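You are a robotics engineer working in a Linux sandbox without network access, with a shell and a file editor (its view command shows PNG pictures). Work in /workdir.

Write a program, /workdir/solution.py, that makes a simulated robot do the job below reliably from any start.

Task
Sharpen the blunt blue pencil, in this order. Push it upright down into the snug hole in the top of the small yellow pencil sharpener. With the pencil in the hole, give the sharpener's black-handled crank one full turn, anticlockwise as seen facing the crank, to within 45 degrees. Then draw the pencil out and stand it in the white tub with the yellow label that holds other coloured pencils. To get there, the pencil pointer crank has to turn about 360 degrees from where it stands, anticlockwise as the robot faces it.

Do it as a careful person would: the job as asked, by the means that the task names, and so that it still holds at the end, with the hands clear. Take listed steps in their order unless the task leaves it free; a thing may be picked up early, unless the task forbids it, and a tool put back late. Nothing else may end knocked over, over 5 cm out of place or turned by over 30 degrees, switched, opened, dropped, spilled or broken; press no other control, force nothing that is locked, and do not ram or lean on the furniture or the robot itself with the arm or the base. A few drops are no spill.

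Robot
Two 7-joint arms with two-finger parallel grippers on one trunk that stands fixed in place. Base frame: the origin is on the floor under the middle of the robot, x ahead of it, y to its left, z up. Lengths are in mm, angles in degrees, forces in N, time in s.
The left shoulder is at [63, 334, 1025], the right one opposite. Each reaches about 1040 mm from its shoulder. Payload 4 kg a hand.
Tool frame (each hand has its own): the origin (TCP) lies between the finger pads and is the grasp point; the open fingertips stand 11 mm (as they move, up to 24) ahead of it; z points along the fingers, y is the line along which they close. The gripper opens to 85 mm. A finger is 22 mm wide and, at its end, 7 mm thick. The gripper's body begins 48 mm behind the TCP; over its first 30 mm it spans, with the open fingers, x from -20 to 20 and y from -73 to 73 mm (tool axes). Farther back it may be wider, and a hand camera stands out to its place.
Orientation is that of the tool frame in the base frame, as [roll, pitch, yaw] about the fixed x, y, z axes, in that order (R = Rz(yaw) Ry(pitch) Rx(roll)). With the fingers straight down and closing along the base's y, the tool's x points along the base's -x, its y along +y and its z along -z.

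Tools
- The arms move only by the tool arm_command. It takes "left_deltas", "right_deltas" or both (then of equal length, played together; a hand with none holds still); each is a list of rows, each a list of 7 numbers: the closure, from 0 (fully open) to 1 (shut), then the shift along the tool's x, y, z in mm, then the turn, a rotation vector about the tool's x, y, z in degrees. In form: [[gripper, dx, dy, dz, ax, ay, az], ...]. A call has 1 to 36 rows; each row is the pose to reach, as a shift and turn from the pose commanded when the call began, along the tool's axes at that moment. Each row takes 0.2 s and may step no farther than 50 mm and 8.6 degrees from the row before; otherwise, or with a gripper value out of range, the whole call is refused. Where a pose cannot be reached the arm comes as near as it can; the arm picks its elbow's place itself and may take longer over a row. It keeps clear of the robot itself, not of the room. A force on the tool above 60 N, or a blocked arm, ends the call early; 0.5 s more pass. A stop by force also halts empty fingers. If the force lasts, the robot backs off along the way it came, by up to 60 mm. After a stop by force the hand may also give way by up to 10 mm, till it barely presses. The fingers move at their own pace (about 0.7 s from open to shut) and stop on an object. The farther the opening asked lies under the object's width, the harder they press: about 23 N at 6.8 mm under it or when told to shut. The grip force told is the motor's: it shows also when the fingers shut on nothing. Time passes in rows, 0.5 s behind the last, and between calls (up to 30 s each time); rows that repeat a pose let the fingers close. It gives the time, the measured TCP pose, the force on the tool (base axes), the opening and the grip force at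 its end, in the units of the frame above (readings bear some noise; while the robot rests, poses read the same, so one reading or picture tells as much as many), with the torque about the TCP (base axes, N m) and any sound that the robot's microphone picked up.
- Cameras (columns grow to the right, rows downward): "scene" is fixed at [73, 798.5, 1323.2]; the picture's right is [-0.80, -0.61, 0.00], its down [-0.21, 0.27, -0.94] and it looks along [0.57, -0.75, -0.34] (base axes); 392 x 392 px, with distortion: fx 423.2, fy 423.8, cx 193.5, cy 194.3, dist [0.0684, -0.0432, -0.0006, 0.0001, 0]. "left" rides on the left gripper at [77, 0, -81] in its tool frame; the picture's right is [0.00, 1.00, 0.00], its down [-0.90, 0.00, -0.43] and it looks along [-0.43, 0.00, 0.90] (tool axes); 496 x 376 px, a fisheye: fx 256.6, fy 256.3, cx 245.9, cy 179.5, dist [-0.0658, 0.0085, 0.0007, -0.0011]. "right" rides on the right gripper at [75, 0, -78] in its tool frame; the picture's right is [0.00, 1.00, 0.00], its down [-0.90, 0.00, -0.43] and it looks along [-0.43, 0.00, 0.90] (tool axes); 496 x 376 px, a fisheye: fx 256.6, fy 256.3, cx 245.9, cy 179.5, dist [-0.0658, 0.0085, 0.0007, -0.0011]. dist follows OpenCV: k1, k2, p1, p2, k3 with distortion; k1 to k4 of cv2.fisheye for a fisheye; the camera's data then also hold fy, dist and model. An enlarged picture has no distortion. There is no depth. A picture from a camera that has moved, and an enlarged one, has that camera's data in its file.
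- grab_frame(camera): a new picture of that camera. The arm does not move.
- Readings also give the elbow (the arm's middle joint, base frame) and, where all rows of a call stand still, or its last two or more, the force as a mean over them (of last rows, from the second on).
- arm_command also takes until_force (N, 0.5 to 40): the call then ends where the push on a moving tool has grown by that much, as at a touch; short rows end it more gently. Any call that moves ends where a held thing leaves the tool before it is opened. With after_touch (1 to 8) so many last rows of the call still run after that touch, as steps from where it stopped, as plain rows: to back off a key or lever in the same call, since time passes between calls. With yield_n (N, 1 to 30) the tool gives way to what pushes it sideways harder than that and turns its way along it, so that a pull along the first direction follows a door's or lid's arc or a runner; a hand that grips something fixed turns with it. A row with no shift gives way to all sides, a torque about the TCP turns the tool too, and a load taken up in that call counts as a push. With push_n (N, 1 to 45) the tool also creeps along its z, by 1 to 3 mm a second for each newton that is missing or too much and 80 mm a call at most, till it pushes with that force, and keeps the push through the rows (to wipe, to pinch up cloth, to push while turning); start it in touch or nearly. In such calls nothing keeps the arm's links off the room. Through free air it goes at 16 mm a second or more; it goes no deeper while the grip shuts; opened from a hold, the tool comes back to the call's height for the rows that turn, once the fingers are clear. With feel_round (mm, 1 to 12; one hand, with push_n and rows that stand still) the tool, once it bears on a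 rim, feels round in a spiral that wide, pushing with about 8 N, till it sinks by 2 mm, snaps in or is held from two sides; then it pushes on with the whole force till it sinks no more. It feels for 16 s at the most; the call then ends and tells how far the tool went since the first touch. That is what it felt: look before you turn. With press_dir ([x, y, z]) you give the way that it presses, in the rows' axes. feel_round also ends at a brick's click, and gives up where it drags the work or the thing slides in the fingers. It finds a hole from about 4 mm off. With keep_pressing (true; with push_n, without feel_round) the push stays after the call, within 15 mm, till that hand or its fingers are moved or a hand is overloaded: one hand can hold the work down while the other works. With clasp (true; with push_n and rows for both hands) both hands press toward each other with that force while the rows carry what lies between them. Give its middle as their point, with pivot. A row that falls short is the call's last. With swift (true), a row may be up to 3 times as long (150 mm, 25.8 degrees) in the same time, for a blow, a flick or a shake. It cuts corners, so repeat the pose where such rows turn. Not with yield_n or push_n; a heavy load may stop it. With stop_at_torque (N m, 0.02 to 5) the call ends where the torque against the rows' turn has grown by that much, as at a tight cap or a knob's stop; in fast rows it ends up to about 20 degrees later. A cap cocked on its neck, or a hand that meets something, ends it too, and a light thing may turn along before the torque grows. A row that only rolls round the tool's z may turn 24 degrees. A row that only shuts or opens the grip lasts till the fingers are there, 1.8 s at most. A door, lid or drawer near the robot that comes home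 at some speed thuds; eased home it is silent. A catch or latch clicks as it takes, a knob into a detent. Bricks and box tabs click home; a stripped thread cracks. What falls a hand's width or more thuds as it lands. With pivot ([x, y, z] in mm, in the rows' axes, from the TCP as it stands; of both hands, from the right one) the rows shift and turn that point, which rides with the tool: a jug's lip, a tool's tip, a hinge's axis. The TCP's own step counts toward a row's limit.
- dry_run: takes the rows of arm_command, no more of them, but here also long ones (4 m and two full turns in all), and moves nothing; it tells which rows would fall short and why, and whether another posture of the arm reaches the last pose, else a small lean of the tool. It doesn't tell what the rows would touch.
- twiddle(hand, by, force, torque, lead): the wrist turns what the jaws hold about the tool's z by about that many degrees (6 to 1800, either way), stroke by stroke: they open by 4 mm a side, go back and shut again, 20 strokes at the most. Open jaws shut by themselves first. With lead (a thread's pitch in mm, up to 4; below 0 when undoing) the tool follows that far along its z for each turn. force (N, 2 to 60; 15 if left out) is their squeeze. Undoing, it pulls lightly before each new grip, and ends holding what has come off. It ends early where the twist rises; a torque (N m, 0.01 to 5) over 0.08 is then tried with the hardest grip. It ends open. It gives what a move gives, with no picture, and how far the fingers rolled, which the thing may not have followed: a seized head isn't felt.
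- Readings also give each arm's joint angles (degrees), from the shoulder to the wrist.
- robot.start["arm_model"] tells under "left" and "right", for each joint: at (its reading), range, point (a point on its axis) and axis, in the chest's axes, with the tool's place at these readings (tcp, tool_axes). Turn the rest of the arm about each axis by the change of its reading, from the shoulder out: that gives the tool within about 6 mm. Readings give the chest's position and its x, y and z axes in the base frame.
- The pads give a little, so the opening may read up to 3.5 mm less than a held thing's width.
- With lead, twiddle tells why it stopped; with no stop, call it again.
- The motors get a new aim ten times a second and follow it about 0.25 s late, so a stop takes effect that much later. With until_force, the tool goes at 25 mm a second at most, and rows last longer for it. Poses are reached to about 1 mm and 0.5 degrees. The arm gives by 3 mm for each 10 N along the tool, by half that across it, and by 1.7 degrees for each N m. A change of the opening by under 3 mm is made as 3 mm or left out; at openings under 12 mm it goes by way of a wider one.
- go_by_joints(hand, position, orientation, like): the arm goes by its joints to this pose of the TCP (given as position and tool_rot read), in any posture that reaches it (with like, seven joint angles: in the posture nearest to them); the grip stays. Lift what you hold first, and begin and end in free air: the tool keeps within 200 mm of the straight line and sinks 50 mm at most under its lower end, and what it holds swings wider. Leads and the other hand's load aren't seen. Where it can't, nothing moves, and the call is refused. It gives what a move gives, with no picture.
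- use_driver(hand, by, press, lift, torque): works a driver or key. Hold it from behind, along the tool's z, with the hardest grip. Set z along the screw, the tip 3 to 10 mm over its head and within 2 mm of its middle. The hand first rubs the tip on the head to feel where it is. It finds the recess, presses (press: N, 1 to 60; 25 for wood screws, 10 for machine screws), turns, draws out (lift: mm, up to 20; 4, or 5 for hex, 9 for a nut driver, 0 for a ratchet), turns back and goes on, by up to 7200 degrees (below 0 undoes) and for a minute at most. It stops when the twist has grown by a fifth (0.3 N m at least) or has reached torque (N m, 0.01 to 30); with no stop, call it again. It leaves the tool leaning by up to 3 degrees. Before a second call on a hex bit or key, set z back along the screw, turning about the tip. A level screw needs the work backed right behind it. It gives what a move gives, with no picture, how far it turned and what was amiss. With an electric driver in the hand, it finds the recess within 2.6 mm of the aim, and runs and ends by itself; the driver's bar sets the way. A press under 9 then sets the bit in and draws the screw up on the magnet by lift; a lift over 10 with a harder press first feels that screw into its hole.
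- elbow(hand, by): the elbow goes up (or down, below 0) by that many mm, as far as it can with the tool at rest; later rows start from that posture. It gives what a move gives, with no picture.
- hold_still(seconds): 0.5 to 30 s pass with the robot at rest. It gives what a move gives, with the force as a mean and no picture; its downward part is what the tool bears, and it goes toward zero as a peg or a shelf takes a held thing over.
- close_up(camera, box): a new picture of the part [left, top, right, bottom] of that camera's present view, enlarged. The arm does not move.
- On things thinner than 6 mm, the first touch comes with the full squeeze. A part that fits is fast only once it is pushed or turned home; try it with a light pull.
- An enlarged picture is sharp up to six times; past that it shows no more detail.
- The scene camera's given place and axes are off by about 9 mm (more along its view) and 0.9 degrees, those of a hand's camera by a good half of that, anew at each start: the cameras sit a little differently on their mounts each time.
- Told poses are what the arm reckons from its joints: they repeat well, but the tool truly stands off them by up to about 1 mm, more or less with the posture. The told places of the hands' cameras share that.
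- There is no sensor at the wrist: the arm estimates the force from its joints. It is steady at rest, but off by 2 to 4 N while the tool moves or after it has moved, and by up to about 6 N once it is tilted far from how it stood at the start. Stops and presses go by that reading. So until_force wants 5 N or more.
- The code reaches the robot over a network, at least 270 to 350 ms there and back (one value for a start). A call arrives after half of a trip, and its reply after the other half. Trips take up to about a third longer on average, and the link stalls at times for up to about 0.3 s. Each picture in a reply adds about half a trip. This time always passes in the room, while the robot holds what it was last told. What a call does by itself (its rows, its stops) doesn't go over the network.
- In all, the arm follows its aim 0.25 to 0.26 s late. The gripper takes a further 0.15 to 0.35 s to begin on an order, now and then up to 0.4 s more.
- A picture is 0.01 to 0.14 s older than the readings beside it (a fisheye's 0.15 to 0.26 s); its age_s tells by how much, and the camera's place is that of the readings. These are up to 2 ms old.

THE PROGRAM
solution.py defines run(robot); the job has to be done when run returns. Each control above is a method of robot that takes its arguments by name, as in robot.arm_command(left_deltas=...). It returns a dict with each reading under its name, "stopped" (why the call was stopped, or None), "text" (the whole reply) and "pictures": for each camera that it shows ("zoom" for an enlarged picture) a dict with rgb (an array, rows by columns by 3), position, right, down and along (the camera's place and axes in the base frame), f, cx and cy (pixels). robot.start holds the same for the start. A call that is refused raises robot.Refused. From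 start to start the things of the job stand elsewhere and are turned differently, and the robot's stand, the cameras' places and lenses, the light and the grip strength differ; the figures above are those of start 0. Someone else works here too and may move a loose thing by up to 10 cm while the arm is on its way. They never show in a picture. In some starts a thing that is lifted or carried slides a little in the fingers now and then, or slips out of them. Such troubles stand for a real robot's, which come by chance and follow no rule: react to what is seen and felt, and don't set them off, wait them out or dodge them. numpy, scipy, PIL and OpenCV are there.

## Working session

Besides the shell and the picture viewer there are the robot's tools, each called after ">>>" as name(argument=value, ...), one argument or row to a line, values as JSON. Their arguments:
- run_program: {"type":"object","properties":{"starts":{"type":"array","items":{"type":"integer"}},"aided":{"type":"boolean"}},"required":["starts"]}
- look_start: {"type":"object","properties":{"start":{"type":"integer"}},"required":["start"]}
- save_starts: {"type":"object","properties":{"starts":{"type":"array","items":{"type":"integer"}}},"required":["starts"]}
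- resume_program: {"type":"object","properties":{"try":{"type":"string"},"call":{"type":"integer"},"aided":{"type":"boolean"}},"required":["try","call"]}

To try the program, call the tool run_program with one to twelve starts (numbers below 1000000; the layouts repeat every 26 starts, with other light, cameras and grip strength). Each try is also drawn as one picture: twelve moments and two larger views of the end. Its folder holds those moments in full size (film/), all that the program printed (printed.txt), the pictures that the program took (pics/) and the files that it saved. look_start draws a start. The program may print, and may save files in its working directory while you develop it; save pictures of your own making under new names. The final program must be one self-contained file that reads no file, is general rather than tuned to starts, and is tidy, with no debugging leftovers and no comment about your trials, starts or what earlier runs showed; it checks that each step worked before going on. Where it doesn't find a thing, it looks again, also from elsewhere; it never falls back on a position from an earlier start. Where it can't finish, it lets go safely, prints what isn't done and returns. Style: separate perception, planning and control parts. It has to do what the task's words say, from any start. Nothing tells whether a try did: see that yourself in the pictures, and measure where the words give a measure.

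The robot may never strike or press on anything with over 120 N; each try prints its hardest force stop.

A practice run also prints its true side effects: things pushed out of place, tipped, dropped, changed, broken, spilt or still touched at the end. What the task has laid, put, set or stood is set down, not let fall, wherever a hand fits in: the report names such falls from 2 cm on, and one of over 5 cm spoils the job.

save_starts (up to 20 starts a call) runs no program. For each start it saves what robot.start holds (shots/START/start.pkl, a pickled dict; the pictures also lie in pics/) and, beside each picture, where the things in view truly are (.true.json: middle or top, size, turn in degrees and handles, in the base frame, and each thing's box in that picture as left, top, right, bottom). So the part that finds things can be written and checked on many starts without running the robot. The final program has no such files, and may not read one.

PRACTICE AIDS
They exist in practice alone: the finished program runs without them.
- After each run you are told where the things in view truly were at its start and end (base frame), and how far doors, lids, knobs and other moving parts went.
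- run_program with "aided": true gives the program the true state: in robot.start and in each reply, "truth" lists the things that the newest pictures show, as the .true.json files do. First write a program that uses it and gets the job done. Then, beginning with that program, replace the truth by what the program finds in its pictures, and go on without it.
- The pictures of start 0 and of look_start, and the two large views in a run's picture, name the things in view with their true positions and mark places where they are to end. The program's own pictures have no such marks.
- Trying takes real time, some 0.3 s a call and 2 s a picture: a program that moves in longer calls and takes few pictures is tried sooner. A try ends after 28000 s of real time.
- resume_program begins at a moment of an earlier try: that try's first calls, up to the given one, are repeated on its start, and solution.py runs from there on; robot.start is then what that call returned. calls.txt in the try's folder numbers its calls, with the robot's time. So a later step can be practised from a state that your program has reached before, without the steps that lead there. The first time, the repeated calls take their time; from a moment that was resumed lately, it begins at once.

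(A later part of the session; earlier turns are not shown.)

```bash
cd /workdir && cat dev/build.sh && wc -l dev/p_*.py && cat dev/p_job.py
```

```text
#!/bin/bash
# build.sh [final]
cd /workdir/dev
cat p_const.py p_geom.py p_view.py p_cal.py p_find.py p_kin.py p_plan.py p_ctl.py p_job.py > /tmp/all.py
if [ "$1" = final ]; then grep -v '# DBG$' /tmp/all.py > ../solution.py; else cat /tmp/all.py dbg.py > ../solution.py; fi
python3 -m py_compile ../solution.py && wc -l ../solution.py
   45 dev/p_cal.py
   36 dev/p_const.py
  151 dev/p_ctl.py
  315 dev/p_find.py
   67 dev/p_geom.py
  344 dev/p_job.py
   77 dev/p_kin.py
  240 dev/p_plan.py
   54 dev/p_view.py
 1329 total
class Job:
    """The steps of the job. Each one checks its outcome and raises Trouble if that is not as meant."""

    def __init__(self, robot):
        self.scene = Scene()
        self.left, self.right = self.arms = [Arm(robot, side, self.scene) for side in ("left", "right")]
        self.pencil = None                         # from tip to top, where it was last known to be
        self.taken_at = None                       # the hand's pose as it took the pencil
        self.bound_for_tub = False                 # whether the right hand holds the pencil by its top
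        self.turned = 0.0                          # by the crank
        self.blue_in_tub = None                    # how much blue the tub showed without the pencil
        self.done = False

    @property
    def sharpened(self):
        return abs(self.turned - 360) < 25

    @property
    def pencil_is_in_tub(self):
        return self.sharpened and self.scene.tub.blue > self.blue_in_tub

    def other(self, arm):
        return self.left if arm is self.right else self.right

    def carry_on(self):
        """Looks how things stand and does what is left of the job."""
        if self.scene.table is None:
            self.survey()
        self.inspect_tub()
        if not self.bound_for_tub and not self.pencil_is_in_tub:
            self.sharpen()
            self.draw_out()
        if self.bound_for_tub:
            self.stand_in_tub()
            self.inspect_tub()
        self.done = self.pencil_is_in_tub
        if not self.done:
            raise Trouble("the pencil is not seen in the tub")

    def sharpen(self):
        """Ends with the pencil standing in the hole and the crank turned."""
        self.inspect_sharpener()
        if not self.scene.standing:
            self.insert(self.pick_up())
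            self.inspect_sharpener()
        if self.scene.standing and not self.sharpened:
            self.inspect_tub()
            self.blue_in_tub = self.scene.tub.blue
            self.turn_crank()
            self.inspect_sharpener()
        if not self.scene.standing:
            raise Trouble("the pencil does not stand in the hole")
        if not self.sharpened:
            raise Trouble(f"the crank has turned by {self.turned:.0f} degrees")

    # ------------------------------------------------------------ looking

    def survey(self):
        """Calibrates both cameras on the table's marks and finds the things roughly."""
        views, heights = [], []
        for arm in self.arms:
            seen = []
            for pose in survey_poses(arm):
                arm.travel(pose)
                seen.append(arm.look())
            arm.mount, height = calibrate(seen)
            views += [View(view.picture, arm.mount) for view in seen]
            heights.append(height)
            arm.park()
        if np.ptp(heights) > 10:
            raise Trouble("the cameras disagree on the table's height")
        scene = self.scene
        scene.table = np.mean(heights)
        scene.hole, mouth = (best_spot(spot, views, scene.table) for spot in (spot_turret, spot_tub))
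        scene.tub = None if mouth is None else Tub(mouth, np.arange(0, 360, 20), 0)
        self.pencil = tip_first(find_loose_pencil(views, scene.table), None)

    def search(self, find, what, near):
        """Looks over the table part by part, beginning near a point, until `find` makes something of the views."""
        views = []
        for arm in sorted(self.arms, key=lambda arm: -arm.outward * near[1]):
            self.other(arm).park()
            for pose in search_poses(arm, near):
                arm.travel(pose)
                views.append(arm.look())
                found = find(views, self.scene.table)
                if found is not None:
                    return found
        raise Trouble(f"{what} was not found")

    def inspect_tub(self):
        """Brings the right camera straight above the tub, following it if it has moved."""
        arm, scene = self.right, self.scene
        mouth = scene.tub.mouth if scene.tub else None
        for _ in range(4):
            if mouth is None:
                mouth = self.search(partial(best_spot, spot_tub), "the tub", arm.aim.p)
                self.left.park()
            arm.face(mouth, arm.model.bearing(mouth), 86, 350)
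            expected, mouth = mouth, best_spot(spot_tub, [arm.look()], scene.table)
            if mouth is not None and np.linalg.norm(mouth - expected) < 15:
                tub, mouth = find_tub(arm.look_closely(mouth, 85), mouth), None
                if tub:
                    scene.tub = tub
                    TRUTH('tub', tub.mouth)  # DBG
                    return
        raise Trouble("the tub was not made out")

    def check_tub(self):
        found = spot_tub(self.right.look(), self.scene.table)
        DBG('stayed', found)  # DBG
        if np.linalg.norm(found.at - self.scene.tub.mouth) > 10:
            raise Trouble("the tub is not where it was")

    def inspect_sharpener(self):
        """Sights the hole, the crank and the pencil, if that stands in the hole, from three sides."""
        arm, scene = self.right, self.scene
        if scene.hole is None:
            scene.hole = self.search(partial(best_spot, spot_turret), "the sharpener", np.zeros(3))
            self.left.park()
        low, high = [], []
        for heading, elevation, distance in ((20, 84, 340), (100, 48, 310), (46, 58, 310)):
            arm.face(scene.hole, heading, elevation, distance)
            low.append(arm.look_closely(scene.hole - [35, 0, 25], 105))
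            if elevation < 70:
                high.append(arm.look_closely(scene.hole + 60 * UP, 110))
        if not scene.crank:
            scene.hole = hole_from(low, scene.hole)
            if scene.hole is None:
                raise Trouble("the sharpener's hole was not made out")
        TRUTH('hole', scene.hole)  # DBG
        scene.standing = find_standing_pencil(high, scene.hole)
        TRUTH('standing', scene.standing)  # DBG
        crank = find_crank(low, scene.hole)
        if crank is None:
            raise Trouble("the crank was not made out")
        if scene.crank:
            self.turned += wrap(crank.angle - scene.crank.angle)
        scene.crank = crank
        TRUTH('crank', crank.angle, self.turned)  # DBG

    def sight_held_pencil(self, arm, sides):
        """The pencil that hangs over the hole, measured against the hole by the other hand's camera."""
        hole, watcher = self.scene.hole, self.other(arm)
        expected = in_room(arm.held, arm.pose)
        along = unit(expected.b - expected.a)
        guess = Rod(expected.a - 25 * along, expected.a + ((arm.pose.p - expected.a) @ along - 25) * along)
        sightings = []
        for heading, elevation in sides:
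            watcher.face(hole, -watcher.outward * heading, elevation, 300)
            view = anchored(watcher.look_closely(hole + 35 * UP, 75), hole)
            sightings.append(view and sight_rod(view, guess, PENCIL_WIDTH, is_blue, 25.0))
        if not all(sightings):
            raise Trouble("the pencil was not made out over the hole")
        tip, above = rod_from(sightings, PENCIL_WIDTH)
        TRUTH('held', tip - hole, unit(above - tip), tip - expected.a)  # DBG
        return Rod(tip, tip + PENCIL_LENGTH * unit(above - tip))

    # ------------------------------------------------------------ handling

    def pick_up(self):
        """Takes the pencil off the table, looking for it anew if it has moved. Gives the arm that holds it."""
        scene = self.scene
        for _ in range(4):
            rod = self.search(find_loose_pencil, "the pencil", self.pencil.a if self.pencil else scene.hole)
            self.pencil = tip_first(rod, self.pencil)
            TRUTH('lying', self.pencil)  # DBG
            arm, pose, rod = plan_pick(self.arms, scene, self.pencil)
            self.other(arm).park()
            arm.travel(arm.model.drawn_in(shifted(backed(pose, 50), 70 * UP)), then=[backed(pose, 12), pose])
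            seen = sight_again(arm.look(), rod)
            TRUTH('again', seen)  # DBG
            if seen and self.pinch(arm, shifted(pose, (seen.a + seen.b - rod.a - rod.b) / 2), seen):
                return arm
        raise Trouble("the pencil could not be picked up")

    def pinch(self, arm, pose, rod):
        """Feels for the table, shuts the fingers and lifts. True if they hold the pencil."""
        arm.open_to(22)
        arm.move(arm.model.drawn_in(backed(pose, 50)), backed(pose, 12), pace=20.0)
        if arm.touch(pose.R[:, 2], 22, step=1.5):
            DBG('touch', arm.pose.p, pose.p)  # DBG
            arm.move(backed(arm.aim, 0.8 - 7 * abs(pose.R[2, 1])))
        arm.open_to(0)
        DBG('width', arm.width)  # DBG
        arm.held = pinched_pencil(arm.look(), arm.pose, rod) if arm.grips(PENCIL_WIDTH) else None
        DBG('pinched', arm.held)  # DBG
        if not arm.held:
            arm.let_go()
            arm.lift(80)
            return False
        self.taken_at = arm.aim
        arm.lift(30, pace=12.0)
        arm.lift(100)
        arm.check_hold()
        return True

    def insert(self, arm):
        scene = self.scene
        axes = cheapest(insertions(arm, scene, arm.held), "to put the pencil in the hole")
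        hover = upright_at(scene.hole + 32 * UP, arm.held, axes)
        deep = shifted(hover, -(32 + HOLE_DEPTH) * UP)
        arm.travel(shifted(hover, [20, arm.outward * 110, 15]), then=[hover, deep, backed(deep, 70)])
        arm.move(hover, pace=15.0)
        DBG('JOINTS at hover', arm.joints)  # DBG
        sides = [(46, 56), (100, 48)]
        for _ in range(8):
            arm.check_hold()
            rod = self.sight_held_pencil(arm, sides)
            sides.reverse()
            arm.held = in_tool(rod, arm.aim)
            off, slant = rod.a - scene.hole, unit(rod.b - rod.a)
            if np.linalg.norm(off[:2]) < 1.1 and np.linalg.norm(slant[:2]) < 0.02 and self.push_home(arm, off[2]):
                scene.standing = in_room(arm.held, arm.pose)
                arm.let_go()
                arm.park()
                return
            arm.move(upright_at(scene.hole + 18 * UP, arm.held, arm.aim.R), pace=6.0)
        raise Trouble("the pencil did not go into the hole")

    def push_home(self, arm, height):
        """Lowers the pencil from that height over the hole. True if it went in; else it is lifted again."""
        start, depth = arm.aim, -height
        for force in (6.0, 9.0):
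            if depth < HOLE_DEPTH - 5:
                arm.touch(-UP, HOLE_DEPTH + 8 - depth, force)
                arm.check_hold()
                depth = start.p[2] - arm.pose.p[2] - height
                TRUTH('depth', depth)  # DBG
        if depth < HOLE_DEPTH / 2:
            arm.move(start, pace=8.0)
        return depth >= HOLE_DEPTH / 2

    def turn_crank(self):
        scene = self.scene
        arm, stations = plan_cranking(self.arms, scene, 362 - self.turned)
        first = stations[0].pose
        DBG('cranking', arm.side, first.p, first.R[:, 2])  # DBG
        if arm is self.left:
            self.right.park()
        arm.travel(backed(first, 70), then=[station.pose for station in stations[::6]])
        arm.open_to(42)
        arm.move(backed(first, 38))
        if arm.touch(first.R[:, 2], 38, force=8.0, step=4.0):
            raise Trouble("the hand met something on its way to the handle")
        self.grip_handle(arm)
        for gripped, leg in groupby(stations[1:], key=lambda station: station.gripped):
            if gripped:
                self.grip_handle(arm)
            else:
                arm.open_to(LOOSE_GRIP)
            leg = list(leg)
            arrived = arm.follow([station.pose for station in leg], until_force=30.0)
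            angle = min(leg, key=lambda station: np.linalg.norm(station.pose.p - arm.aim.p)).angle
            self.turned += angle - scene.crank.angle
            scene.crank = scene.crank._replace(angle=angle)
            DBG('crank', self.turned, arm.width, arm.reading[arm.side + '_contact_force'], arm.pose.p - arm.aim.p)  # DBG
            if not arrived:
                raise Trouble("the crank resisted")
        arm.let_go()
        if arm is self.left:
            arm.park()

    @staticmethod
    def grip_handle(arm):
        arm.open_to(0)
        if not arm.grips(HANDLE_WIDTH):
            raise Trouble("the fingers are not on the crank's handle")

    def draw_out(self):
        arm, rod = self.right, self.scene.standing
        along = unit(rod.b - rod.a)
        pose = plan_top_grip(arm, rod)
        arm.travel(backed(pose, 65), then=[pose, shifted(pose, 110 * along)])
        arm.open_to(40)
        arm.move(pose, pace=12.0)
        arm.open_to(0)
        DBG('width', arm.width)  # DBG
        if not arm.grips(PENCIL_WIDTH):
            raise Trouble("the fingers missed the pencil's top")
        arm.held, self.taken_at = in_tool(Rod(rod.b - PENCIL_LENGTH * along, rod.b), pose), pose
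        if arm.touch(along, HOLE_DEPTH + 12, force=15.0, step=4.0):
            raise Trouble("the pencil did not come out of the hole")
        self.scene.standing, self.bound_for_tub = None, True
        arm.lift(58, pace=15.0)
        arm.check_hold()

    def stand_in_tub(self):
        """Lowers the pencil upright until it meets the tub's floor, leans it almost onto the rim and lets go."""
        arm = self.right
        upright, lean = plan_standing(arm, self.scene, arm.held)
        foot = in_room(arm.held, upright).a
        leaning = swung(upright, lean, foot)
        DBG('standing', foot, lean @ UP, upright.R[:, 2])  # DBG
        arm.travel(shifted(upright, 185 * UP), then=[upright, leaning])
        self.check_tub()
        if arm.touch(-UP, 95, force=7.0, step=5.0):
            raise Trouble("the pencil did not get into the tub's mouth")
        self.check_tub()
        met = arm.touch(-UP, 70, force=7.0, step=5.0) or arm.touch(-UP, 45)
        arm.check_hold()
        early = arm.pose.p[2] - upright.p[2]
        TRUTH('floor', met, early)  # DBG
        if not met or early > 35:
            raise Trouble("the pencil did not reach the tub's floor")
        self.check_tub()
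        arm.move(shifted(leaning, (early + 1.5) * UP), pace=6.0)
        self.bound_for_tub = False
        arm.let_go()

    def free_hands(self, for_good):
        """Opens and parks the hands. A held pencil is put back, unless it is bound for the tub and tries are left."""
        for arm in self.arms:
            arm.settle()
            if arm.held and arm.grips(PENCIL_WIDTH) and not self.scene.standing:
                arm.lift(np.clip(self.scene.table + 190 - in_room(arm.held, arm.aim).a[2], 0, 190))
                if self.bound_for_tub and not for_good:
                    return
                arm.travel(arm.model.drawn_in(shifted(self.taken_at, 120 * UP)))
                arm.lift(-65)
                arm.touch(unit(self.taken_at.p - arm.aim.p), 65)
            if arm.held:
                self.pencil = in_room(arm.held, arm.pose)
            if arm.closure > 0:
                arm.let_go()
        self.bound_for_tub = False
        for arm in self.arms:
            arm.park()


def run(robot):
    robot = WRAP(robot)  # DBG
    job = Job(robot)
    for tries_left in reversed(range(8)):
        for step in (job.carry_on, partial(job.free_hands, for_good=not tries_left)):
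            try:
                step()
            except (Trouble, robot.Refused, np.linalg.LinAlgError) as trouble:
                print(f"Trouble: {trouble}")
                DBG(f"Trouble: {trouble}")  # DBG
        if job.done:
            print("The pencil is sharpened and stands in the tub.")
            return
    print("Not done: " + ("" if job.sharpened else "sharpening the pencil and ") + "standing the pencil in the tub.")
```

```bash
cd /workdir && cat dev/p_const.py dev/p_ctl.py dev/dbg.py; cat dev/ed.py
```

```text
"""Sharpen the blue pencil in the crank sharpener and stand it in the pencil tub.

One hand picks the pencil up and lowers it into the hole while the other hand's camera guides it. The right hand then
turns the crank, takes the pencil by its top and leans it on the tub's rim where no other pencil does.
Lengths are in mm and angles in degrees, in the robot's base frame.
"""
from collections import namedtuple
from functools import lru_cache, partial
from itertools import combinations, groupby, product

import cv2
import numpy as np
from scipy.optimize import least_squares
from scipy.spatial.transform import Rotation

# The things' own sizes.
PENCIL_LENGTH, PENCIL_WIDTH = 170.0, 7.5
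TURRET_HEIGHT, TURRET_RADIUS, HOLE_RADIUS, HOLE_DEPTH = 125.0, 30.0, 6.3, 40.0
BODY_HEIGHT, BODY_RADIUS = 92.0, 55.0
CRANK_RADIUS, AXLE_UNDER_TOP = 45.0, 50.0
HANDLE_WIDTH, HANDLE_SPAN = 20.5, (62.0, 118.0)    # the span is counted from the turret's axis
TUB_HEIGHT, TUB_RADIUS, TUB_FLOOR = 115.0, 57.0, 4.0

# The hand.
MAX_ROWS, FULL_OPENING = 36, 85.0
FINGERTIP = 24.0                                   # ahead of the TCP, with the fingers nearly shut
PINCH = 21.3                                       # ahead of the TCP, the axis of a pencil that is picked up
LOOSE_GRIP = 26.0                                  # the opening in which the crank's handle turns freely

LAMPLIT_GREY = np.array([1.02, 1.0, 0.9])          # the colour tests are made for pictures in which grey shows so


class Trouble(Exception):
    """A step did not work."""


# ---------------------------------------------------------------- control

class Arm:
    """Motion, grip and camera of one hand."""

    def __init__(self, robot, side, scene):
        self.robot, self.side, self.scene = robot, side, scene
        self.outward = 1.0 if side == "left" else -1.0
        self.model = Kinematics(robot.start, side)
        self.reading = robot.start
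        self.aim = self.pose
        self.closure = 0.0
        self.held = None                           # the pencil in tool axes, while this hand holds it
        self.mount = np.zeros(6)
        self.lens = robot.start["pictures"][side]
        self.gains = colour_gains(self.lens["rgb"])
        told = View(self.lens)
        self.camera = Pose(self.aim.R.T @ (told.eye - self.aim.p), self.aim.R.T @ told.R)

    @property
    def pose(self):
        R = Rotation.from_euler("xyz", self.reading[self.side + "_tool_rot"], degrees=True).as_matrix()
        return Pose(np.array(self.reading[self.side + "_position"], float), R)

    @property
    def width(self):
        return self.reading[self.side + "_width"]

    @property
    def joints(self):
        return np.array(self.reading[self.side + "_joint angles"], float)

    def grips(self, width):
        return self.closure == 1 and abs(self.width - width) < 3.5

    def rows(self, poses):
        """The poses as rows from the present aim, with turns that run on smoothly past half a turn."""
        rows, spin = [], np.zeros(3)
        for pose in poses:
            short = Rotation.from_matrix(self.aim.R.T @ pose.R).as_rotvec(degrees=True)
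            long = short * (1 - 360 / max(np.linalg.norm(short), 1e-9))
            spin = long if np.linalg.norm(long - spin) < np.linalg.norm(short - spin) else short
            rows.append([float(x) for x in (self.closure, *(self.aim.R.T @ (pose.p - self.aim.p)), *spin)])
        return {self.side + "_deltas": rows}

    def settle(self):
        self.reading = self.robot.hold_still(seconds=0.5)
        self.aim = self.pose

    def follow(self, poses, **options):
        """Plays the poses as rows. True if the hand got to the last one."""
        for first in range(0, len(poses), MAX_ROWS):
            part = poses[first:first + MAX_ROWS]
            self.reading = self.robot.arm_command(**self.rows(part), **options)
            self.aim = part[-1]
            if self.reading["stopped"] or "short" in self.reading["text"]:
                DBG('stop', self.side, self.reading["stopped"] or self.reading["text"][:300], self.pose.p, self.reading[self.side + '_contact_force'])  # DBG
                self.settle()
                return False
        return True

    def can_follow(self, poses):
        text = self.robot.dry_run(**self.rows(poses))["text"]
        DBG('dry', self.side, text[:300], self.joints) if "fall short" in text else 0  # DBG
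        return "fall short" not in text

    def move(self, *poses, pace=35.0):
        if not self.follow(eased([self.aim, *poses], pace)):
            raise Trouble(f"the {self.side} hand was stopped on its way")
        if np.linalg.norm(self.pose.p - self.aim.p) > 2.5:
            DBG('rebase', self.pose.p - self.aim.p)  # DBG
            self.settle()

    def touch(self, direction, distance, force=6.0, step=2.0):
        """Creeps along the direction until the hand meets something. True if it did."""
        steps = np.linspace(0, distance, int(distance / step) + 2)[1:]
        return not self.follow([shifted(self.aim, s * direction) for s in steps], until_force=force)

    def travel(self, goal, then=()):
        """A long move through free air, into a posture from which the arm can go on through the poses `then`."""
        def room(poses):
            return self.scene.clearance(poses, self.width, held=self.held)
        needed = min(25.0, room([self.aim, goal]) - 5)
        bow = carrying_bow(self.scene, self.aim, goal) if self.held else 0.0
        for posture in self.model.postures(goal, self.joints):
            ways = list(routes(self.model, self.aim, self.joints, goal, posture, bow))
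            for way in ways:
                if room(way) >= needed and self.can_follow([*way, *then]):
                    self.move(*way, pace=20.0 if self.held else 35.0)
                    return
            if room(ways[-1]) >= needed and self.go_by_joints(goal, posture):
                return
        raise Trouble(f"the {self.side} hand has no clear way")

    def go_by_joints(self, goal, posture):
        """True if the robot found a way there."""
        DBG('JOINTS', self.side, self.joints, posture)  # DBG
        angles = Rotation.from_matrix(goal.R @ turn([1, 1, 1], 0.01)).as_euler("xyz", degrees=True)
        try:
            self.robot.go_by_joints(hand=self.side, position=goal.p.tolist(), orientation=angles.tolist(),
                                    like=posture.tolist())
        except self.robot.Refused:
            return False
        self.settle()
        return True

    def park(self):
        """Goes out of the other arm's way and brings the elbow back up."""
        if np.linalg.norm(self.aim.p - rest_pose(self).p) > 10:
            self.travel(rest_pose(self))
        if abs(self.joints[2]) > 25 or self.joints[5] < 0:
            for posture in self.model.postures(self.aim, self.joints)[:1]:
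                self.go_by_joints(self.aim, posture)

    def open_to(self, width):
        self.closure = 1.0 - width / FULL_OPENING
        self.follow([self.aim])

    def lift(self, height, pace=20.0):
        self.move(self.model.drawn_in(shifted(self.aim, height * UP)), pace=pace)

    def let_go(self):
        """Opens a little, backs off along the fingers and opens fully."""
        if self.closure == 1:
            self.open_to(max(22.0, self.width + 14))
        self.held = None
        self.follow(eased([self.aim, self.model.drawn_in(backed(self.aim, 65))], 12.0))
        self.open_to(FULL_OPENING)

    def check_hold(self):
        if not self.grips(PENCIL_WIDTH):
            raise Trouble("the pencil slipped out of the fingers")

    def look(self):
        return View(balanced(self.robot.grab_frame(camera=self.side)["pictures"][self.side], self.gains), self.mount)

    def look_closely(self, target, radius):
        """An enlarged view of what lies within the radius of the target."""
        pose = self.pose
        axes = dict(zip(("right", "down", "along"), (pose.R @ self.camera.R).T))
        view = View({**self.lens, **axes, "position": pose.p + pose.R @ self.camera.p}, self.mount)
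        half = np.clip(view.focus[0] * radius / np.linalg.norm(target - view.eye), 36, 150)
        middle = np.clip(view.pixels(target), half, np.array(view.rgb.shape[1::-1]) - 1 - half)
        box = [int(round(x)) for x in (*(middle - half), *(middle + half))]
        picture = self.robot.close_up(camera=self.side, box=box)["pictures"]["zoom"]
        return View(balanced(picture, self.gains), self.mount)

    def face(self, target, heading, elevation, distance):
        self.travel(plan_view(self, self.scene, target, heading, elevation, distance))




_T = {}
_LOG = open('dbg.txt', 'w')
def DBG(*a):
    with np.printoptions(suppress=True, precision=2, linewidth=250):
        print('  %5.1f' % _T.get('clock', 0), *[round(float(x), 2) if isinstance(x, (float, np.floating)) else x for x in a], file=_LOG, flush=True)
def TRUTH(what, *a):
    key = {'tub': 'pencil tub', 'hole': 'pencil pointer hole', 'crank': 'pencil pointer crank'}.get(what, 'blunt pencil')
    t = _T.get(key, {})
    DBG(what.upper(), *a, '| true', {k: t[k] for k in ('centre', 'top', 'now', 'tilt', 'foot_top_z') if k in t})
_MODEL = {'left': {'at': [34.21, 3.61, 2.35, 77.21, -0.13, 99.19, 148.13], 'range': [[-175.0, 175.0], [-126.0, 126.0], [-175.0, 175.0], [2.0, 145.0], [-175.0, 175.0], [-117.0, 117.0], [-175.0, 175.0]], 'point': [[60.0, 330.0, -128.4], [63.0, 334.4, 0.0], [77.6, 332.3, 210.0], [85.1, 319.4, 419.9], [256.5, 205.3, 453.1], [345.2, 149.9, 470.0], [345.1, 149.8, 302.6]], 'axis': [[0.0, 0.0, -1.0], [0.5623, 0.827, 0.0], [0.052, -0.0354, 0.998], [0.528, 0.8493, 0.0026], [0.8382, -0.5215, 0.1595], [0.5283, 0.8491, 0.0004], [0.0001, 0.0004, -1.0]], 'slides': [False, False, False, False, False, False, False], 'tcp': [345.1, 149.9, 160.5], 'tool_axes': [[-1.0, 0.0002, -0.0001], [0.0002, 1.0, 0.0004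], [0.0001, 0.0004, -1.0]]}, 'right': {'at': [33.26, 10.16, -4.82, 67.49, 0.92, 102.39, 142.18], 'range': [[-175.0, 175.0], [-126.0, 126.0], [-175.0, 175.0], [2.0, 145.0], [-175.0, 175.0], [-117.0, 117.0], [-175.0, 175.0]], 'point': [[60.0, -330.0, -128.4], [62.9, -334.5, 0.0], [97.5, -319.5, 207.1], [124.6, -294.1, 414.3], [281.5, -164.3, 459.0], [363.2, -100.7, 481.7], [363.1, -100.7, 314.3]], 'axis': [[0.0, 0.0, 1.0], [-0.5484, 0.8362, 0.0], [-0.1476, -0.0968, -0.9843], [-0.6156, 0.7879, 0.0148], [-0.7717, -0.5988, -0.2144], [-0.6129, 0.7902, -0.0009], [-0.0004, 0.0008, 1.0]], 'slides': [False, False, False, False, False, False, False], 'tcp': [363.2, -100.8, 172.2], 'tool_axes': [[-1.0, 0.0004, -0.0004], [0.0004, 1.0, -0.0008], [0.0004, -0.0008, -1.0]]}}
def WRAP(robot):
    st = robot.start
    if st['clock'] > 1:
        global colour_gains
        colour_gains = lambda rgb: np.ones(3)
        model = st.get('arm_model', _MODEL)
        st = dict(robot.hold_still(seconds=0.5)); st['arm_model'] = model
        st['pictures'] = {s: robot.grab_frame(camera=s)['pictures'][s] for s in ('left', 'right')}
    class W:
        start = st; Refused = robot.Refused
        def __getattr__(s, n):
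            def f(**k):
                r = getattr(robot, n)(**k)
                if 'clock' in r: _T['clock'] = r['clock']
                for t in r.get('truth', []):
                    if t['name'] != 'blunt pencil' or t['centre'][0] < 880: _T[t['name']] = t
                return r
            return f
    return W()
import re
def sub(f,a,b):
    s=open(f).read(); assert s.count(a)==1,(f,a,s.count(a)); open(f,'w').write(s.replace(a,b))
def redef(f,name,new,indent=''):
    s=open(f).read()
    m=re.search(r'^%sdef %s\(.*?(?=^%s(?:def |@|# ---)|^class |^def |\Z)'%(indent,name,indent),s,re.S|re.M)
    assert m,(f,name)
    tail=re.search(r'\n*\Z',m[0])[0]
    open(f,'w').write(s[:m.start()]+(new.rstrip('\n')+tail if new else '')+s[m.end():])
F,P,K,C,J,CO='dev/p_find.py','dev/p_plan.py','dev/p_kin.py','dev/p_ctl.py','dev/p_job.py','dev/p_const.py'
```

```bash
cd /workdir && cat dev/p_geom.py dev/p_view.py dev/p_cal.py dev/p_find.py
```

```text
# ---------------------------------------------------------------- geometry

UP = np.array([0.0, 0.0, 1.0])
Pose = namedtuple("Pose", "p R")
Rod = namedtuple("Rod", "a b")


def unit(v):
    v = np.asarray(v, float)
    return v / np.linalg.norm(v, axis=-1, keepdims=True)


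def turn(axis, degrees):
    return Rotation.from_rotvec(unit(axis) * np.radians(degrees)).as_matrix()


def turn_between(a, b):
    """The smallest rotation that takes direction a to direction b."""
    return Rotation.align_vectors([b], [a])[0].as_matrix()


def angle_of(R):
    return np.degrees(Rotation.from_matrix(R).magnitude())


def level(heading):
    return np.array([np.cos(np.radians(heading)), np.sin(np.radians(heading)), 0.0])


def heading_of(v):
    return np.degrees(np.arctan2(v[1], v[0]))


def wrap(degrees):
    return (degrees + 180.0) % 360.0 - 180.0


def hand_axes(heading, tilt, roll=0.0):
    """Tool axes with the fingers tilted from straight down toward a heading; at roll 0 the camera is on top."""
    return turn(UP, heading) @ turn([0, 1, 0], -tilt) @ np.diag([1.0, -1.0, -1.0]) @ turn(UP, roll)


def shifted(pose, by):
    return Pose(pose.p + by, pose.R)


def backed(pose, by):
    return shifted(pose, -by * pose.R[:, 2])


def swung(pose, R, about):
    return Pose(about + R @ (pose.p - about), R @ pose.R)


def between(a, b, t):
    spin = Rotation.from_matrix(a.R.T @ b.R).as_rotvec()
    return Pose(a.p + t * (b.p - a.p), a.R @ Rotation.from_rotvec(t * spin).as_matrix())


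def in_tool(rod, pose):
    return Rod(*[pose.R.T @ (end - pose.p) for end in rod])


def in_room(rod, pose):
    return Rod(*[pose.p + pose.R @ end for end in rod])


# ---------------------------------------------------------------- perception

def colour_gains(rgb):
    """The gains that take out a camera's colour cast, from a picture that shows mostly grey things."""
    lit = rgb[(rgb.min(axis=-1) > 25) & (rgb.max(axis=-1) < 250)].astype(float)
    return LAMPLIT_GREY / np.median(lit / lit[:, 1:2], axis=0)


def balanced(picture, gains):
    return {**picture, "rgb": np.minimum(picture["rgb"] * gains, 255).astype(np.uint8)}


class View:
    """A picture with its camera's model. `mount` corrects the told camera pose: mm and degrees in camera axes."""

    def __init__(self, picture, mount=np.zeros(6)):
        self.picture = picture
        self.rgb = picture["rgb"]
        told = np.column_stack([picture["right"], picture["down"], picture["along"]])
        self.R = told @ Rotation.from_rotvec(mount[3:], degrees=True).as_matrix()
        self.eye = picture["position"] + told @ mount[:3]
        self.focus = np.array([picture["f"], picture.get("fy", picture["f"])])
        self.middle = np.array([picture["cx"], picture["cy"]])
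        self.fisheye = picture["dist"] if picture.get("model") == "fisheye" else None

    def bend(self, angle):
        return angle * np.polyval([*self.fisheye[::-1], 1.0], angle ** 2)

    def pixels(self, points):
        local = (np.asarray(points) - self.eye) @ self.R
        if self.fisheye is None:
            return self.middle + self.focus * local[..., :2] / np.maximum(local[..., 2:], 1e-6)
        off = np.linalg.norm(local[..., :2], axis=-1, keepdims=True) + 1e-9
        angle = np.minimum(np.arctan2(off, local[..., 2:]), 1.35)
        return self.middle + self.focus * local[..., :2] / off * self.bend(angle)

    def rays(self, pixels):
        flat = (np.asarray(pixels) - self.middle) / self.focus
        if self.fisheye is not None:
            off = np.linalg.norm(flat, axis=-1, keepdims=True) + 1e-9
            angles = np.linspace(0, 1.35, 1000)
            flat = flat / off * np.tan(np.interp(off, self.bend(angles), angles))
        return unit(np.concatenate([flat, np.ones_like(flat[..., :1])], axis=-1) @ self.R.T)

    def onto(self, pixels, height):
        rays = self.rays(pixels)
        return self.eye + rays * (height - self.eye[2]) / rays[..., 2:]

    def colours(self, points):
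        """The colour seen toward each of a 2-D array of points; black outside the picture."""
        at = self.pixels(points).astype(np.float32)
        return cv2.remap(self.rgb.astype(np.float32), at, None, cv2.INTER_LINEAR)


def matched_spots(views):
    """For each pair of views, the pixels in both that show the same spots. On wood, blue is the last to glare."""
    sift = cv2.SIFT_create(contrastThreshold=0.01, enable_precise_upscale=True)
    found = []
    for view in views:
        grey = cv2.cvtColor(view.rgb, cv2.COLOR_RGB2GRAY)
        bright = cv2.erode((cv2.blur(grey, (5, 5)) > 70).astype(np.uint8), np.ones((7, 7)))
        found.append(sift.detectAndCompute(view.rgb[..., 2].copy(), bright))
    pairs = []
    for i, j in combinations(range(len(views)), 2):
        (keys_i, looks_i), (keys_j, looks_j) = found[i], found[j]
        if min(len(keys_i), len(keys_j)) < 2:
            continue
        good = [a for a, b in cv2.BFMatcher().knnMatch(looks_i, looks_j, k=2) if a.distance < 0.85 * b.distance]
        if good:
            pairs.append((i, j, np.array([keys_i[m.queryIdx].pt for m in good]),
                          np.array([keys_j[m.trainIdx].pt for m in good])))
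    return pairs


def calibrate(views):
    """The camera's mount error and the table's height that make the views agree on the table's marks."""
    pairs = matched_spots(views)
    if not pairs:
        raise Trouble("the camera shows no marks on the table")

    def gaps(x):
        seen = [View(view.picture, x[:6]) for view in views]
        return np.vstack([seen[j].pixels(seen[i].onto(a, x[6])) - b for i, j, a, b in pairs])

    def size(x):
        return np.linalg.norm(gaps(x), axis=1)

    guesses = [np.r_[np.zeros(6), z] for z in np.arange(500.0, views[0].eye[2] - 150, 4.0)]
    x = max(guesses, key=lambda guess: np.exp(-(size(guess) / 10) ** 2).sum())
    for limit in (20.0, 6.0, 2.5, 1.5):
        keep = size(x) < limit
        if keep.sum() < 30:
            raise Trouble("the camera shows too few marks on the table")
        x = least_squares(lambda y: np.r_[gaps(y)[keep].ravel(), y[:3] / 10, y[3:6]], x,
                          loss="soft_l1", f_scale=limit / 4).x
    DBG('cal',x.round(2),keep.sum(),len(keep),np.median(size(x)[keep]).round(2),[len(p[2]) for p in pairs])  # DBG
    return x[:6], x[6]


Spot = namedtuple("Spot", "score at")              # a score from 1 on is a find
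Sighting = namedtuple("Sighting", "eye a b")
Crank = namedtuple("Crank", "hub axis angle")      # the axis points at whoever faces the crank
Tub = namedtuple("Tub", "mouth taken blue")        # the headings in which pencils lean; how many of them show blue


def is_blue(rgb):
    return rgb[..., 2] - rgb[..., :2].max(axis=-1) > 0.14 * rgb[..., 2] + 4


def is_black(rgb):
    return (rgb[..., 0] < 125) & (rgb[..., 0] - rgb[..., 2] < 12 + 0.2 * rgb[..., 0]) & (rgb.max(axis=-1) > 0)


def is_pale(rgb):
    return (rgb.min(axis=-1) > 0.66 * rgb.max(axis=-1)) & (rgb.max(axis=-1) > 50)


def is_coloured(rgb):
    """Whether a colour stands out from the picture's usual one."""
    shares = rgb / (rgb.sum(axis=-1, keepdims=True) + 1)
    return (np.linalg.norm(shares - np.median(shares, axis=(0, 1)), axis=-1) > 0.1) & (rgb.max(axis=-1) > 35)


def plane_grid(view, height, pitch):
    """Points on a level plane around the spot under the camera."""
    reach = min(1.3 * (view.eye[2] - height), 520.0)
    x, y = np.meshgrid(*[np.arange(-reach, reach, pitch) + view.eye[k] for k in (0, 1)], indexing="ij")
    return np.dstack([x, y, np.full_like(x, height)])


def polar_grid(centre, radii, count):
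    spokes = np.array([level(h) for h in np.arange(count) * 360 / count])
    return centre + spokes[:, None] * np.asarray(radii)[None, :, None]


def seen_at(image, offset):
    """For each pixel, the image's value that far from it."""
    shift = np.array([[1, 0, -offset[1]], [0, 1, -offset[0]]])
    return cv2.warpAffine(image, shift, image.shape[::-1])


def rim_votes(image, radius, step):
    """For each pixel, how much of a circle around it is brighter inside than outside: from -1 to 1."""
    slope_x, slope_y = np.gradient(np.log(cv2.GaussianBlur(image, (0, 0), 1.0) + 30) / step)
    votes = []
    for x, y, _ in map(level, range(0, 360, 10)):
        fall = np.clip(-slope_x * x - slope_y * y, -1, 1) - np.clip(abs(slope_x * y - slope_y * x) - 1, 0, 1) / 2
        votes.append(seen_at(fall, (radius * x, radius * y)))
    return np.mean(votes, axis=0)


def ring_votes(rgb, radius, gap):
    """For each pixel, how much of a circle around it is white, and brighter than its outside and its middle."""
    blue, pale = np.log(cv2.GaussianBlur(rgb[..., 2], (0, 0), 0.7) + 30), is_pale(rgb).astype(np.float32)
    middle, votes = mean_within(blue, 0.6 * radius), []
    for spoke in map(level, range(0, 360, 8)):
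        inside, on, outside = (seen_at(blue, r * spoke) for r in (radius - gap, radius, radius + gap))
        contrast = on - np.max([inside - 0.06, middle, outside], axis=0)
        votes.append(np.clip(contrast / 0.08, -0.5, 1) * seen_at(pale, radius * spoke))
    return np.mean(votes, axis=0)


def disc(radius):
    return cv2.getStructuringElement(cv2.MORPH_ELLIPSE, (2 * int(radius) + 1,) * 2)


def mean_within(image, radius):
    return cv2.filter2D(image.astype(np.float32), -1, disc(radius) / disc(radius).sum())


def spot_turret(view, table):
    """The best match for a pale disc with a dark hole, at the height of the sharpener's top."""
    grid = plane_grid(view, table + TURRET_HEIGHT, 1.0)
    rgb = view.colours(grid)
    hole, top = -rim_votes(rgb[..., 2], HOLE_RADIUS, 0.1), rim_votes(rgb[..., 2], TURRET_RADIUS, 0.04)
    score = np.maximum(hole, 0) * cv2.dilate(top, np.ones((5, 5))) * mean_within(is_pale(rgb), 20)
    return Spot(score.max() / 0.5, grid.reshape(-1, 3)[score.argmax()])


def spot_tub(view, table):
    """The best match for a white rim around a pale inside, at the height of the tub's mouth."""
    pitch = 1.5
    grid = plane_grid(view, table + TUB_HEIGHT, pitch)
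    rgb = view.colours(grid)
    radius = (TUB_RADIUS - 2) / pitch
    score = ring_votes(rgb, radius, 6 / pitch) * mean_within(is_pale(rgb), 0.9 * radius)
    return Spot(score.max() / 0.33, grid.reshape(-1, 3)[score.argmax()])


def best_spot(spot, views, table):
    """Where the best of the views spots the thing; None if none of them does."""
    best = max((spot(view, table) for view in views), key=lambda found: found.score)
    DBG('spot', spot.__name__, best.score, best.at)  # DBG
    return best.at if best.score >= 1 else None


def fit_circle(view, centre, radius, slack, bright_inside):
    """The centre of a level circular edge near the guess, at the guess's height; None if there is no such edge."""
    for reach in (slack, radius / 8 + 0.5):
        radii = np.linspace(radius - reach, radius + reach, 61)
        grid = polar_grid(centre, radii, 90)
        blue = cv2.GaussianBlur(view.colours(grid)[..., 2], (0, 0), sigmaX=1.5, sigmaY=0.1)
        fall = np.gradient(blue, axis=1) * (-1 if bright_inside else 1)
        edge = grid[np.arange(90), np.argmax(fall, axis=1), :2]

        def off(c):
            return np.linalg.norm(edge - c[:2], axis=1) - c[2]
        fit = least_squares(lambda c: np.r_[off(c), c[2] - radius], [*centre[:2], radius], loss="soft_l1", f_scale=0.3).x
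        fit = least_squares(off, fit, loss="cauchy", f_scale=0.1 + radius / 100).x
        centre = np.array([fit[0], fit[1], centre[2]])
    on_circle = np.mean(np.abs(off(fit)) < 0.25 + radius / 50)
    DBG('circle', centre, fit[2], on_circle)  # DBG
    return centre if on_circle > 0.55 and abs(fit[2] / radius - 1) < 0.12 else None


def find_hole(view, guess):
    """The middle of the sharpener's hole as this view shows it, at the height of the guess."""
    top = fit_circle(view, guess, TURRET_RADIUS, 9.0, True)
    return fit_circle(view, guess, HOLE_RADIUS, 4.5, False) if top is None else top


def meeting_point(eyes, targets):
    """The point nearest to the rays from the eyes through the targets."""
    across = [np.eye(3) - np.outer(d, d) for d in unit(np.array(targets) - eyes)]
    return np.linalg.solve(sum(across), sum(A @ eye for A, eye in zip(across, eyes)))


def hole_from(views, guess):
    """The hole's mouth, from views from different sides; None unless two of them show it."""
    seen = [(view.eye, find_hole(view, guess)) for view in views]
    seen = [(eye, hole) for eye, hole in seen if hole is not None]
    return meeting_point(*map(np.array, zip(*seen))) if len(seen) > 1 else None


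def sight_rod(view, guess, width, belongs, slack):
    """Finds a rod within `slack` of the guess. Gives the ends of its middle line, at about the guess's distance."""
    along = unit(guess.b - guess.a)
    across = unit(np.cross(along, guess.a - view.eye))
    s, t = np.arange(0, np.linalg.norm(guess.b - guess.a), 0.5), np.arange(-slack - width, slack + width, 0.1)
    mask = belongs(view.colours(guess.a + s[:, None, None] * along + t[None, :, None] * across))
    mask = cv2.morphologyEx(mask.astype(np.uint8), cv2.MORPH_CLOSE, np.ones((1, 11)))
    flips = np.diff(np.pad(mask.astype(int), ((0, 0), (1, 1))), axis=1)
    (row, first), (_, last) = np.nonzero(flips == 1), np.nonzero(flips == -1)
    fits = np.abs((last - first) * 0.1 / width - 1) < 0.3
    x, y = s[row[fits]], (t[first[fits]] + t[last[fits] - 1]) / 2
    if len(x) < 40:
        return None
    picks = np.linspace(0, len(x) - 1, 24).astype(int)
    lines = [np.polyfit(x[[i, j]], y[[i, j]], 1) for i, j in combinations(picks, 2) if x[j] - x[i] > 8]
    for _ in range(2):
        line = max(lines, key=lambda c: np.sum(np.abs(np.polyval(c, x) - y) < 0.45), default=[0, np.inf])
        good = np.abs(np.polyval(line, x) - y) < 0.45
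        if good.sum() < 40:
            return None
        lines = [np.polyfit(x[good], y[good], 1)]
    line = lines[0]
    on_line = mask[np.arange(len(s)), np.clip(np.searchsorted(t, np.polyval(line, s)), 0, len(t) - 1)] > 0
    seen = s[on_line & (s > x[good].min() - 4) & (s < x[good].max() + 4)]
    DBG('rod', good.sum(), len(x), line.round(3), seen.min(), seen.max(), np.median((last-first)[fits][good])*.1)  # DBG
    return Sighting(view.eye, *[guess.a + e * along + np.polyval(line, e) * across for e in (seen.min(), seen.max())])


def normal_of(sighting):
    return unit(np.cross(sighting.a - sighting.eye, sighting.b - sighting.eye))


def differ(first, second):
    """Whether two sightings are from sides far enough apart to tell the rod's distance."""
    return abs(normal_of(first) @ normal_of(second)) < 0.97


def rod_from(sightings, width):
    """The rod that sightings from different sides agree on; each end is the farthest out that one of them saw."""
    normals = np.array([normal_of(s) for s in sightings])
    along = np.linalg.svd(normals)[2][-1]
    along *= np.sign(along @ (sightings[0].b - sightings[0].a))
    base = np.linalg.lstsq(np.vstack([normals, along]), [n @ s.eye for n, s in zip(normals, sightings)]
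                           + [along @ sightings[0].a], rcond=None)[0]

    def station(eye, point, inward):
        ray = unit(point - eye)
        end_face = width / 2 * abs(ray @ along) / np.linalg.norm(np.cross(ray, along))
        return (meeting_point(np.array([base, eye]), [base + along, point]) - base) @ along + inward * end_face
    ends = [(s.eye, end) for s in sightings for end in (s.a, s.b)]
    return Rod(base + along * min(station(*end, 1) for end in ends), base + along * max(station(*end, -1) for end in ends))


def handle_point(crank, angle, out=np.mean(HANDLE_SPAN)):
    """The point of the handle's axis that lies `out` from the turret's axis, at a crank angle counted from the top."""
    return crank.hub + out * crank.axis + CRANK_RADIUS * turn(crank.axis, angle) @ UP


def find_crank(views, hole):
    """The crank's axis and angle, from views of its black handle from different sides."""
    hub = hole - AXLE_UNDER_TOP * UP
    guesses = [Crank(hub, -level(heading), angle) for heading in range(-60, 61, 3) for angle in range(-180, 180, 6)]
    outs = np.linspace(HANDLE_SPAN[0] + 6, HANDLE_SPAN[1] - 6, 6)
    axes = np.array([crank.axis for crank in guesses])[:, None]
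    cores = np.array([handle_point(crank, crank.angle, 0) for crank in guesses])[:, None] + outs[:, None] * axes
    score = 0
    for view in views:
        across = unit(np.cross(axes, cores - view.eye))
        for offset, weight in ((-16, -1), (-8, 1), (0, 1), (8, 1), (16, -1)):
            score = score + weight * is_black(view.colours(cores + offset * across)).mean(axis=1)
    rough = guesses[np.argmax(score)]
    DBG('crank rough', rough.angle, score.max())  # DBG
    guess = Rod(*[handle_point(rough, rough.angle, out) for out in HANDLE_SPAN])
    sightings = [s for s in (sight_rod(view, guess, HANDLE_WIDTH, is_black, 10.0) for view in views) if s]
    if not any(differ(*pair) for pair in combinations(sightings, 2)):
        return None

    def misfit(x):
        crank = Crank(hub, -level(x[0]), x[1])
        return [normal_of(s) @ (handle_point(crank, x[1], out) - s.eye) for s in sightings for out in HANDLE_SPAN]
    fit = least_squares(misfit, [heading_of(-rough.axis), rough.angle], loss="soft_l1")
    DBG('crank', fit.x, fit.fun)  # DBG
    return Crank(hub, -level(fit.x[0]), fit.x[1]) if np.abs(fit.fun).max() < 4 else None


def blue_streaks(view, table):
    """Sightings of all that is blue, straight and about as thin as the pencil."""
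    grid = plane_grid(view, table + PENCIL_WIDTH / 2, 1.0)
    blue = is_blue(view.colours(grid)).astype(np.uint8)
    blue[cv2.dilate(cv2.erode(blue, disc(8)), disc(12)) > 0] = 0
    _, labels, stats, _ = cv2.connectedComponentsWithStats(blue)
    streaks = []
    for k in np.flatnonzero(stats[1:, cv2.CC_STAT_AREA] > 250) + 1:
        points = grid[labels == k]
        middle = points.mean(axis=0)
        along, across, _ = np.linalg.svd(points - middle, full_matrices=False)[2]
        low, high = np.percentile((points - middle) @ along, [0.3, 99.7])
        if high - low > 50 and 1.4 < np.std((points - middle) @ across) < 4:
            streaks.append(Sighting(view.eye, middle + low * along, middle + high * along))
    return streaks


def find_loose_pencil(views, table):
    """The pencil, if two of the views agree that it lies on the table or leans with one end on it."""
    found = []
    for pair in combinations([streak for view in views for streak in blue_streaks(view, table)], 2):
        if not differ(*pair) or pair[0].eye is pair[1].eye:
            continue
        rod = rod_from(pair, 0.0)
        low, high = sorted(end[2] - table - PENCIL_WIDTH / 2 for end in rod)
        if high < 15:
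            longer = max(pair, key=lambda s: np.linalg.norm(s.b - s.a))
            rod = Rod(longer.a, longer.b)
        misfit = max(abs(np.linalg.norm(rod.b - rod.a) - PENCIL_LENGTH), abs(low))
        if misfit < 14:
            found.append((misfit, rod))
    if not found:
        return None
    a, b = min(found, key=lambda option: option[0])[1]
    half = PENCIL_LENGTH / 2 * unit(b - a)
    return Rod((a + b) / 2 - half, (a + b) / 2 + half)


def tip_first(rod, before):
    """The pencil's ends look alike: the tip is told by where it was before, or else taken to be the nearer end."""
    if rod is None:
        return None
    before = np.array(before) if before else np.array([(0, 0, 0), (rod.a + rod.b) / 2])
    return min(rod, Rod(rod.b, rod.a), key=lambda ends: np.linalg.norm(ends - before, axis=1).sum())


def sight_again(view, rod):
    """The pencil, set across to where a nearer view shows it; None if it is no longer there."""
    seen = sight_rod(view, rod, PENCIL_WIDTH, is_blue, 10.0)
    if seen is None or np.linalg.norm(np.cross(unit(seen.b - seen.a), unit(rod.b - rod.a))) > 0.1:
        return None
    across = normal_of(seen)
    return Rod(*[end - across * (across @ (end - seen.a)) for end in rod])


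def pinched_pencil(view, pose, rod):
    """The pencil in tool axes, checked by the end that juts out on the camera's side; None if that end is amiss."""
    held = Rod(*[end * [1, 0, 1] for end in in_tool(rod, pose)])
    inner, outer = sorted(held, key=lambda end: end[0])
    along = unit(outer - inner)
    stub = (outer[0] - 16) / along[0]
    guess = in_room(Rod(outer - stub * along, outer + 30 * along), pose)
    seen = sight_rod(view, guess, PENCIL_WIDTH, is_blue, 8.0)
    slid = np.linalg.norm(seen.b - guess.a) - stub if seen else 0.0 if stub < 30 else np.inf
    return Rod(held.a + slid * along, held.b + slid * along) if abs(slid) < 12 else None


def find_standing_pencil(views, hole):
    """What juts out of the hole of the pencil; None if it does not stand there."""
    guess = Rod(hole + 4 * UP, hole + PENCIL_LENGTH * UP)
    sightings = [sight_rod(view, guess, PENCIL_WIDTH, is_blue, 25.0) for view in views]
    rod = rod_from(sightings, PENCIL_WIDTH) if all(sightings) else None
    return rod if rod and np.linalg.norm(rod.a - hole) < 25 else None


def find_tub(view, guess):
    """The tub's mouth and the pencils in it, from right above; None if that is no tub with pencils."""
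    mouth = fit_circle(view, guess, TUB_RADIUS, 8.0, True)
    if mouth is None:
        return None
    rgb = view.colours(polar_grid(mouth, np.arange(30.0, TUB_RADIUS - 7), 120))
    taken, blue = (3.0 * np.flatnonzero(mask.mean(axis=1) > 0.35) for mask in (is_coloured(rgb), is_blue(rgb)))
    DBG('tub', mouth, taken, blue)  # DBG
    return Tub(mouth, taken, len(blue)) if 0 < len(taken) < 70 else None


def anchored(view, hole):
    """The view, shifted so that it shows the sharpener's hole just where that is known to be."""
    seen = find_hole(view, hole)
    if seen is None:
        return None
    view.eye = view.eye + hole - seen
    return view
```

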